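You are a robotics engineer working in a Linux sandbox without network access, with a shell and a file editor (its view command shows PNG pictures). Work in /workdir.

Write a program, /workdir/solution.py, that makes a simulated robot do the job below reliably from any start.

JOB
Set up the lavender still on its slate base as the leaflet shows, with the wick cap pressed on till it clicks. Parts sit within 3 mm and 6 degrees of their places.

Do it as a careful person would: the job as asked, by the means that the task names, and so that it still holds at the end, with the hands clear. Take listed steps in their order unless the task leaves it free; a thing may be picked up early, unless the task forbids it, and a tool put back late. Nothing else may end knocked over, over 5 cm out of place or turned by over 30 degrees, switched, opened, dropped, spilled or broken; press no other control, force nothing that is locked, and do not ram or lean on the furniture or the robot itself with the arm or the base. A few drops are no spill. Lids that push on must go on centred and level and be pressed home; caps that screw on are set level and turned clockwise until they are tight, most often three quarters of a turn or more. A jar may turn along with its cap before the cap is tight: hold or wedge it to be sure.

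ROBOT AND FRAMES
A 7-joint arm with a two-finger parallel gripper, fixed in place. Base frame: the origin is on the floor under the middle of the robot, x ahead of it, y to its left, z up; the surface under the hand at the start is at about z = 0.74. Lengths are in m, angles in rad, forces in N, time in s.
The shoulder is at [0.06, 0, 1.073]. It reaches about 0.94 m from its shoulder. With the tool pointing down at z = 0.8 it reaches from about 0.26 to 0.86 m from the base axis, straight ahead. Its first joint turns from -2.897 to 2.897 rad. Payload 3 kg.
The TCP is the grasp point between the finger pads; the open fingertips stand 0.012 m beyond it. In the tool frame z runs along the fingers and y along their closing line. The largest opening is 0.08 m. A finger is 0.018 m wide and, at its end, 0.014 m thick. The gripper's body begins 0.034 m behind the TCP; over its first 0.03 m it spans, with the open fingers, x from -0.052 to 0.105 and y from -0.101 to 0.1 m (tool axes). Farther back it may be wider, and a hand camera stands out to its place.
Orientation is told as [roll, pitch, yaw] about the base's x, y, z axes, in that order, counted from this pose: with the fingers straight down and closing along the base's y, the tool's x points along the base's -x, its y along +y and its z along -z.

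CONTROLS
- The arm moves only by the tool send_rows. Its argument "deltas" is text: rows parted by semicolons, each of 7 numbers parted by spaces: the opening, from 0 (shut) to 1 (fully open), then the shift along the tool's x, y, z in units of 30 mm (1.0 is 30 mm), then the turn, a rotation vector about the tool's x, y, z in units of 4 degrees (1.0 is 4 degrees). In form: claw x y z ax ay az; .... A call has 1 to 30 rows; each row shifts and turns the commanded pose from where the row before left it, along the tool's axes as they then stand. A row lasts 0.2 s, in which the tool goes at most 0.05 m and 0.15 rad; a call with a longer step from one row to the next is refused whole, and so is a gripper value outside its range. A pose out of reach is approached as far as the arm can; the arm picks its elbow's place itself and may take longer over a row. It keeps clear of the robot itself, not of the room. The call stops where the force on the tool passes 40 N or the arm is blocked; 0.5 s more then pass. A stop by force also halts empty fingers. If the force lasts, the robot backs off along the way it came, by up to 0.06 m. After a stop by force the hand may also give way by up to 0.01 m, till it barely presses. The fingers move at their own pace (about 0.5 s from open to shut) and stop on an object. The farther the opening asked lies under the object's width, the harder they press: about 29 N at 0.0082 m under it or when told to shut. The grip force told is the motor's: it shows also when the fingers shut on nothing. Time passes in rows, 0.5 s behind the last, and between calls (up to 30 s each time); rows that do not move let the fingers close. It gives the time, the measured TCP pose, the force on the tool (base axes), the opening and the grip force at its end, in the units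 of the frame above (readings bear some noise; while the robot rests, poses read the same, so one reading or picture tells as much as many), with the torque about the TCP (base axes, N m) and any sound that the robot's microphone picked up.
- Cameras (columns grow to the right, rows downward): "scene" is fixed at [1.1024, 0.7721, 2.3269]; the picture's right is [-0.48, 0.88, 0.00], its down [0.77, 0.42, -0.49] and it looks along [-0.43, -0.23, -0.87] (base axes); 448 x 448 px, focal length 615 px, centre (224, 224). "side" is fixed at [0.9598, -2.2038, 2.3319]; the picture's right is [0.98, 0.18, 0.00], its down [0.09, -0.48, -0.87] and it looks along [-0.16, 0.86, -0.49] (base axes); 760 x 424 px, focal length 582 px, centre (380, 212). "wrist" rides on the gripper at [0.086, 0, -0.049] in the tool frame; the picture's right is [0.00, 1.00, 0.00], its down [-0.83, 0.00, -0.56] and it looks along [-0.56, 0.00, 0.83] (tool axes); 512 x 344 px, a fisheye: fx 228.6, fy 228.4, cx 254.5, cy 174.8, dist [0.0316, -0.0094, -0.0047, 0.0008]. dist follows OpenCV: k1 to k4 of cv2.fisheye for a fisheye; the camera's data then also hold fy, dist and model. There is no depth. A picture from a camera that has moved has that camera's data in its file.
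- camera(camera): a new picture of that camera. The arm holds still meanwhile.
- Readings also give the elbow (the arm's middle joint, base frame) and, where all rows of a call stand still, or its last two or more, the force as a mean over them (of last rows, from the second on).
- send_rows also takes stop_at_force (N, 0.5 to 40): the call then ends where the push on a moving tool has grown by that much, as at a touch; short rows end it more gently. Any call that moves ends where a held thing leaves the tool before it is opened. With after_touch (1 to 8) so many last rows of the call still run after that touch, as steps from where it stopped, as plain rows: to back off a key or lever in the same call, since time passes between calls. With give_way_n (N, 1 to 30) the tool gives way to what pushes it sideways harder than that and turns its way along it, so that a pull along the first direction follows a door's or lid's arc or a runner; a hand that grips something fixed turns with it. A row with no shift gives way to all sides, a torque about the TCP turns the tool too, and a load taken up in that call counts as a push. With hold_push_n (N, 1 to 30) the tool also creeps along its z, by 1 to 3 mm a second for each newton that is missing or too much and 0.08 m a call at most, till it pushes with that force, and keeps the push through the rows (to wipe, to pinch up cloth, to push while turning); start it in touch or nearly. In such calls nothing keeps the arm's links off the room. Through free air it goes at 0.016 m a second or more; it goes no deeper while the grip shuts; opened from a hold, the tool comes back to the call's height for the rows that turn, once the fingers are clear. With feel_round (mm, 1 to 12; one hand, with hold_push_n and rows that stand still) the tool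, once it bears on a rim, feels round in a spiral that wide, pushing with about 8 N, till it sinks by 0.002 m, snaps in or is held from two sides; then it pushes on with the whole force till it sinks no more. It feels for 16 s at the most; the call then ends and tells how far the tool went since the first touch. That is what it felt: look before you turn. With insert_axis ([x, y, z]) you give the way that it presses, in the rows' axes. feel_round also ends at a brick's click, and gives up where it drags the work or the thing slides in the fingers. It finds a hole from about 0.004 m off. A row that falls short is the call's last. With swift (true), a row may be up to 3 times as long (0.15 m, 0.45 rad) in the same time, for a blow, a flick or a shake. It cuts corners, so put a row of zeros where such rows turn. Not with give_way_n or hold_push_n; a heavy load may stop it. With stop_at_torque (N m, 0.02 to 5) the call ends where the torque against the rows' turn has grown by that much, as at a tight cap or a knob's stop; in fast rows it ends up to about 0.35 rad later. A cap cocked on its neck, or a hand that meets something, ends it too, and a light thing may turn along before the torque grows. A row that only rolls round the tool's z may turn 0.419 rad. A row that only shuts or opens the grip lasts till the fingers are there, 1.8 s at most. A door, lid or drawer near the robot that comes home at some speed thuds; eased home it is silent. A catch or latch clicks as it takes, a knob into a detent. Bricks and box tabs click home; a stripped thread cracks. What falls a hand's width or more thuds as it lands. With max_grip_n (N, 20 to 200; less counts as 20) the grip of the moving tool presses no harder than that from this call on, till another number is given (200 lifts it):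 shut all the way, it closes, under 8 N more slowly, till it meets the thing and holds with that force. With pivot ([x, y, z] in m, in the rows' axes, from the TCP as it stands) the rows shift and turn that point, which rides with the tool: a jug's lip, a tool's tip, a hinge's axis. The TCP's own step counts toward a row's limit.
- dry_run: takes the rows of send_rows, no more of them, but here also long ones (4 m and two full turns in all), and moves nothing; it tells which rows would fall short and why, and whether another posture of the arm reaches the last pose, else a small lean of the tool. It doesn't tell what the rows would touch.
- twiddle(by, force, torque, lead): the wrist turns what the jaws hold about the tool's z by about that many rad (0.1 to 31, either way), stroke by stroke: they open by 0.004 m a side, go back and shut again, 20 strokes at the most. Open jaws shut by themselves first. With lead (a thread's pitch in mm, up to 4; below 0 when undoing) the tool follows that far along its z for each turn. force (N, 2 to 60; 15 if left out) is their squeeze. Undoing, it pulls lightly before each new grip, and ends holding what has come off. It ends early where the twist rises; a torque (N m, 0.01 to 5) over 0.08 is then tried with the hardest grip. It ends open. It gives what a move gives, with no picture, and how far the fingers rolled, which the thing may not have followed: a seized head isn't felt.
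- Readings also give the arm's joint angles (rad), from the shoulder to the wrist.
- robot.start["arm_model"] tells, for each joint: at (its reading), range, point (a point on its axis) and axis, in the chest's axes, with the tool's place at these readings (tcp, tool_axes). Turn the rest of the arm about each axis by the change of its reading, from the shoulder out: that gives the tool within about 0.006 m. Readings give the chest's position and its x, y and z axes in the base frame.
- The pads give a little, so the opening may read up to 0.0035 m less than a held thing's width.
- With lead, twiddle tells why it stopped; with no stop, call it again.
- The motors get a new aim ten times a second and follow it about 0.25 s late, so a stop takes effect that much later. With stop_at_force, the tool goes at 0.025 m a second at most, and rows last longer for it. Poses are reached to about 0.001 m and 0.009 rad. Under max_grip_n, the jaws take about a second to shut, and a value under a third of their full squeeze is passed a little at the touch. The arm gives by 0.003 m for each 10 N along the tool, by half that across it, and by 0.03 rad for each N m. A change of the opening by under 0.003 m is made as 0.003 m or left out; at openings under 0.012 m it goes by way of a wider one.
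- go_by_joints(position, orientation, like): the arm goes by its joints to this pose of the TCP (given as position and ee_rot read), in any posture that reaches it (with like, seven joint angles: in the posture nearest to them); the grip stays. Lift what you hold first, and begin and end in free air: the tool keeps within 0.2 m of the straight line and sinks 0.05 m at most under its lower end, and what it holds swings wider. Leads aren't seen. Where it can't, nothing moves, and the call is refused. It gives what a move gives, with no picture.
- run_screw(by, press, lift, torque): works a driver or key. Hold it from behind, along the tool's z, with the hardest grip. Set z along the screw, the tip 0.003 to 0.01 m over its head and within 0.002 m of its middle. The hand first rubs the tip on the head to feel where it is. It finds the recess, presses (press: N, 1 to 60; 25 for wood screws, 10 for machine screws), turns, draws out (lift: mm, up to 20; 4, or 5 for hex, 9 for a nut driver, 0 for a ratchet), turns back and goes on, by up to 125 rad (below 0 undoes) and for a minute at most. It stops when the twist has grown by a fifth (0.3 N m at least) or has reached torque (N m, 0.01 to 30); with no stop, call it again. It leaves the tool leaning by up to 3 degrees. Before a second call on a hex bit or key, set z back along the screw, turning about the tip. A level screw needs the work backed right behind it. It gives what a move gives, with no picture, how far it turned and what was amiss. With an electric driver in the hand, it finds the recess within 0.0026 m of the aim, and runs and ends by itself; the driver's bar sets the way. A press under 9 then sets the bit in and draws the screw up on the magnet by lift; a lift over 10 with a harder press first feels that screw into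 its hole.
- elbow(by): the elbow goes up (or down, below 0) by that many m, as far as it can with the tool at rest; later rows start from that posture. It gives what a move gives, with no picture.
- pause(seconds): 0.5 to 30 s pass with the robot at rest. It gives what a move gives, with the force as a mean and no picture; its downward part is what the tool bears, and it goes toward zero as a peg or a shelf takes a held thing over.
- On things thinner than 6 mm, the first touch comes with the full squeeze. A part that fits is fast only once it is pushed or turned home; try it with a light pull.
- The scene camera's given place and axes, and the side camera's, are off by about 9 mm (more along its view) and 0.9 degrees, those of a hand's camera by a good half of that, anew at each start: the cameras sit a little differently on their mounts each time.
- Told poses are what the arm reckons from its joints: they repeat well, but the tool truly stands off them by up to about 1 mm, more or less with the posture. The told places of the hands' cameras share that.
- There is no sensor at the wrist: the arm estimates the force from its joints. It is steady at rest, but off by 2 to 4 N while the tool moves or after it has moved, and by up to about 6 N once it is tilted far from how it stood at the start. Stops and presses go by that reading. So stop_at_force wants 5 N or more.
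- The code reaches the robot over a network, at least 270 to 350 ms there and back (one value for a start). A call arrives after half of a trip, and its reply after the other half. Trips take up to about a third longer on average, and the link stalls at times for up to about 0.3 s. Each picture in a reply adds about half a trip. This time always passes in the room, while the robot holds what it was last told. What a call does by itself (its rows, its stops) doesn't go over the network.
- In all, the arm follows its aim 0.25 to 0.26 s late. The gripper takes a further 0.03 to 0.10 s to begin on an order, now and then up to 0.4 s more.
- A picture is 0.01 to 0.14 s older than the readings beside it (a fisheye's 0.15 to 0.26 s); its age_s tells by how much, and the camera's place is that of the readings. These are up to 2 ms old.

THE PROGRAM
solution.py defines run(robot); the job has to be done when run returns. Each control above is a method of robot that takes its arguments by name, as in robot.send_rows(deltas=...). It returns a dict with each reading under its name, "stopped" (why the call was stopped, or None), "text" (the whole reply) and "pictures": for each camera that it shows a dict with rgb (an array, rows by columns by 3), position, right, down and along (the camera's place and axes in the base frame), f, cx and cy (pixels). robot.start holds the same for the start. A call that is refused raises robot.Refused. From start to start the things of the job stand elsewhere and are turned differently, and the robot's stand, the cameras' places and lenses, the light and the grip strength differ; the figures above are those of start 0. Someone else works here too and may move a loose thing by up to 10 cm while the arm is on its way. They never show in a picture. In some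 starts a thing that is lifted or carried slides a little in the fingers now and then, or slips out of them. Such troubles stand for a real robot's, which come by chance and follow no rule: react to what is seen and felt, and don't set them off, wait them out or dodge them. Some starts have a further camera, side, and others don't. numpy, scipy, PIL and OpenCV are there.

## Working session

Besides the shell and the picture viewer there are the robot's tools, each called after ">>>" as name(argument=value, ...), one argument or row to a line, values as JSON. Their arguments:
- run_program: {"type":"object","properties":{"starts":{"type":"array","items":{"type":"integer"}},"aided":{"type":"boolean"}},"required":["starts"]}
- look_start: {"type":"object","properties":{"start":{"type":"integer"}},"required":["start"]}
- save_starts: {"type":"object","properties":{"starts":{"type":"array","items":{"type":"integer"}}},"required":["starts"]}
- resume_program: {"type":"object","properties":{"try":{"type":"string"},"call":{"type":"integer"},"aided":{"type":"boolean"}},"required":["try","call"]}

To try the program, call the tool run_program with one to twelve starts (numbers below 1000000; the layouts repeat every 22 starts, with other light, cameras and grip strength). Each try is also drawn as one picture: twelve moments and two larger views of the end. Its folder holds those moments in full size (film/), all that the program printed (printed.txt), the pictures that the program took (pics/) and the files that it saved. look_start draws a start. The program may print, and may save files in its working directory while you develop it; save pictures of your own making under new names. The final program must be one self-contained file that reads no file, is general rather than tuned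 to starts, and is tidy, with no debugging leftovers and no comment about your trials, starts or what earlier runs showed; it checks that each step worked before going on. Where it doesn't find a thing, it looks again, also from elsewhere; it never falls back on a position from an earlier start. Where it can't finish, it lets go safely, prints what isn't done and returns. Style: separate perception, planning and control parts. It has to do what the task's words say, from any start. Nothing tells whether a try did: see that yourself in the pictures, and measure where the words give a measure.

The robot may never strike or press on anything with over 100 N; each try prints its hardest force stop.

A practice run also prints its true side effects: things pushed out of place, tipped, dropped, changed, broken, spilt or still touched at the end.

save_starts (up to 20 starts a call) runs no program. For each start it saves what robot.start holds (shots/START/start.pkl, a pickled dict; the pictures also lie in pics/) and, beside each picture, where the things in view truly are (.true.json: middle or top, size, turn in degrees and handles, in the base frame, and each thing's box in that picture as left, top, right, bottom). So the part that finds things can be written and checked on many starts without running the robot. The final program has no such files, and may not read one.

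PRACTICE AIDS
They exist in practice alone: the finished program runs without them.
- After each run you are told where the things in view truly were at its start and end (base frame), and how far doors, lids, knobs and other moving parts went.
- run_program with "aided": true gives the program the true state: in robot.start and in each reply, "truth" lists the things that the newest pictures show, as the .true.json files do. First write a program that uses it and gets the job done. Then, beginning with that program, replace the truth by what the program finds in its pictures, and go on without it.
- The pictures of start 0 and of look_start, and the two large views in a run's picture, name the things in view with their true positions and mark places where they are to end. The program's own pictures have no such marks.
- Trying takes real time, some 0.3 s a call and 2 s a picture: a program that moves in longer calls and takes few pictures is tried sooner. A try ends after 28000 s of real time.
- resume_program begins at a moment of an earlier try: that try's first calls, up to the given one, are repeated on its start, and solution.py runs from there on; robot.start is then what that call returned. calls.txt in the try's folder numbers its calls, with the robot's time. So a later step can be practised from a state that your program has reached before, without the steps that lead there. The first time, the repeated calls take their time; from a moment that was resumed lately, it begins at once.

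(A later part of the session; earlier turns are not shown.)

```bash
cd /workdir; md5sum solution.py dev/final_v2.py runs/033_start72/solution.py; sed -n 1,40p solution.py; grep -n -i -E 'open\(|pickle|truth|imwrite|imread|\bdev\b|dev_|trial|start [0-9]|TODO|debug' solution.py; grep -n 'print(' solution.py; python3 -m pyflakes solution.py 2>&1 | head
```

```text
474ec9b9da95cf9f00b1a6addf0e54b7  solution.py
474ec9b9da95cf9f00b1a6addf0e54b7  dev/final_v2.py
474ec9b9da95cf9f00b1a6addf0e54b7  runs/033_start72/solution.py
"""Sets up the lavender still on its slate base, step by step as the leaflet shows.

The parts of this file: geometry, models of the things, perception (hand camera only),
planning, control, and the job itself. Poses are 4 x 4 matrices; lengths are in m
unless a table says mm.
"""
import contextlib
import copy
import functools
import itertools
from collections import Counter, defaultdict
from dataclasses import dataclass, replace

import cv2
import numpy as np
from scipy import ndimage
from scipy.optimize import least_squares
from scipy.spatial import ConvexHull, Delaunay, cKDTree
from scipy.spatial.transform import Rotation

MM = 0.001
UP = np.array([0.0, 0.0, 1.0])
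TABLE_LEVEL = 0.74


class Trouble(Exception):
    """Something didn't go as planned. `spot` is where to look, if not under the hand."""

    def __init__(self, what, spot=None):
        super().__init__(what)
        self.spot = spot


class Blocked(Trouble):
    """The hand or the arm met something on its way."""


# ======================================================================================
# Geometry
# ======================================================================================
389:    def footprint(self):
2652:                print(f"At the {name}: {trouble}.")
2672:            print(f"Stopped: {trouble}.")
2674:    print(f"Not done: {', '.join(undone)}." if undone else "The still is set up.")
python3.13: No module named pyflakes
```

```bash
cd /workdir; python3 - <<'E'
import re
s=open('dev/chk33.py').read()
new='''D={
80:((.437,.458,-49),dict(leg=[(.398,.465),(.44,.419),(.495,.356),(.344,.528),(.425,.544),(.521,.435)],ring=[(.392,.514,-49),(.482,.405,72)],F=[(.389,.513),(.39,.513),(.39,.513),(.387,.513),(.389,.512)],D=[(.485,.404),(.486,.403)],P=[])),
81:((.521,.59,-118),dict(leg=[(.553,.702),(.485,.574),(.446,.5),(.514,.628),(.529,.504),(.597,.632)],ring=[(.487,.53,2),(.554,.658,2)],F=[(.555,.655),(.554,.654),(.554,.654),(.554,.654),(.554,.653)],D=[(.487,.525),(.488,.526)],P=[])),
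}
def R'''
exec(re.sub(r'D=\{\n.*?\n\}\ndef R',lambda m:new,s,flags=re.S))
import cv2,glob
rows=[]
for r in ['034_start80','034_start81']:
    fs=sorted(glob.glob(f'/workdir/runs/{r}/pics/*_wrist.png'),key=lambda f:int(f.split('/')[-1].split('_')[0]))[-4:]
    im=np.hstack([cv2.imread(f)[:300,60:452] for f in fs])
    cv2.putText(im,r,(4,16),0,0.6,(0,255,255),2);rows.append(im)
    e=cv2.imread(f'/workdir/runs/{r}/film.png')[600:]
    rows.append(np.pad(e,((0,0),(0,im.shape[1]-e.shape[1]),(0,0))))
cv2.imwrite('/workdir/view/last0.png',np.vstack(rows))
E
rm -rf __pycache__; md5sum solution.py
```

```text
ring box middle (mm) [0.  3.7 7. ] holes [[-72.5, 48.0], [-114.1, -24.0], [-30.9, -24.0], [72.5, 48.0], [30.9, -24.0], [114.1, -24.0]]
80 {'leg': 1.3, 'ring': 1.2, 'F': 2.5, 'D': 1.5}
81 {'leg': 0.7, 'ring': 1.0, 'F': 1.4, 'D': 1.0}
474ec9b9da95cf9f00b1a6addf0e54b7  solution.py
```

View /workdir/view/last0.png

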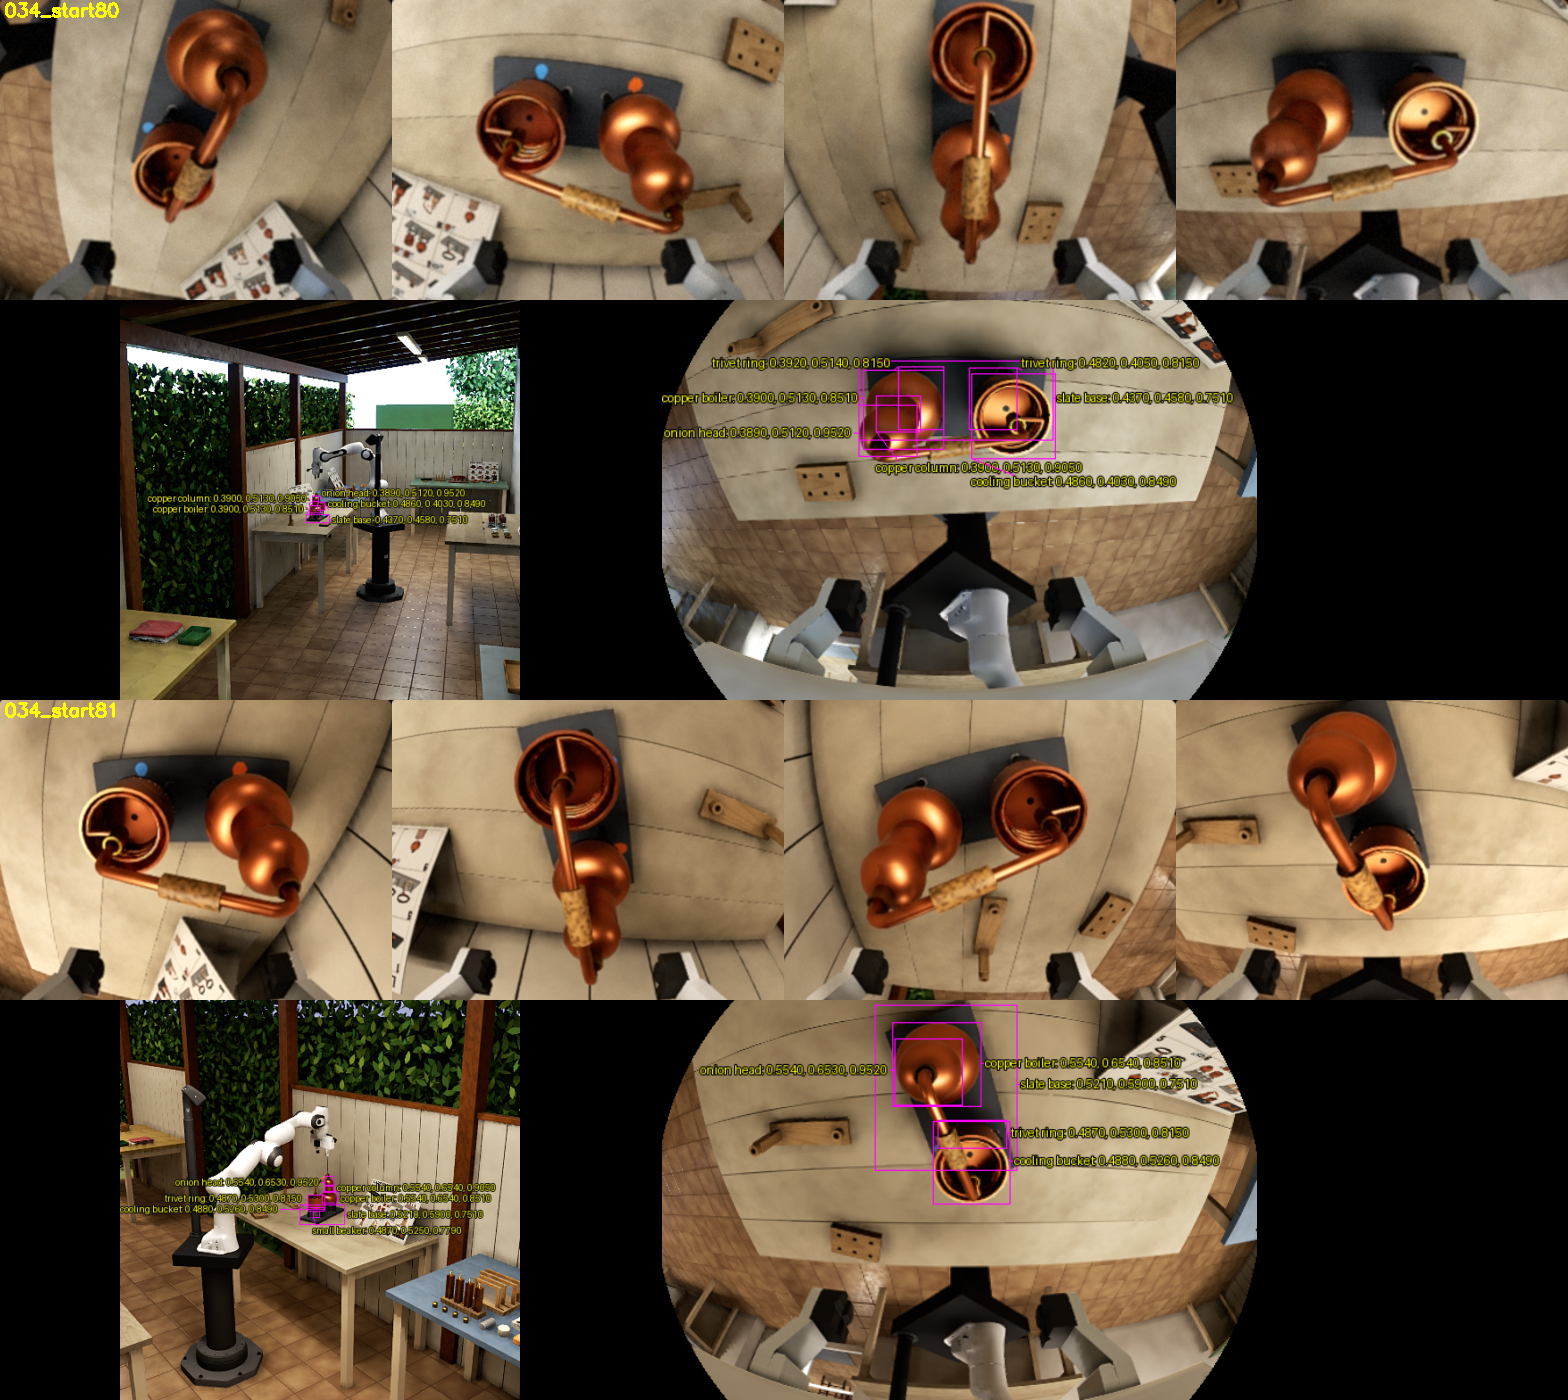

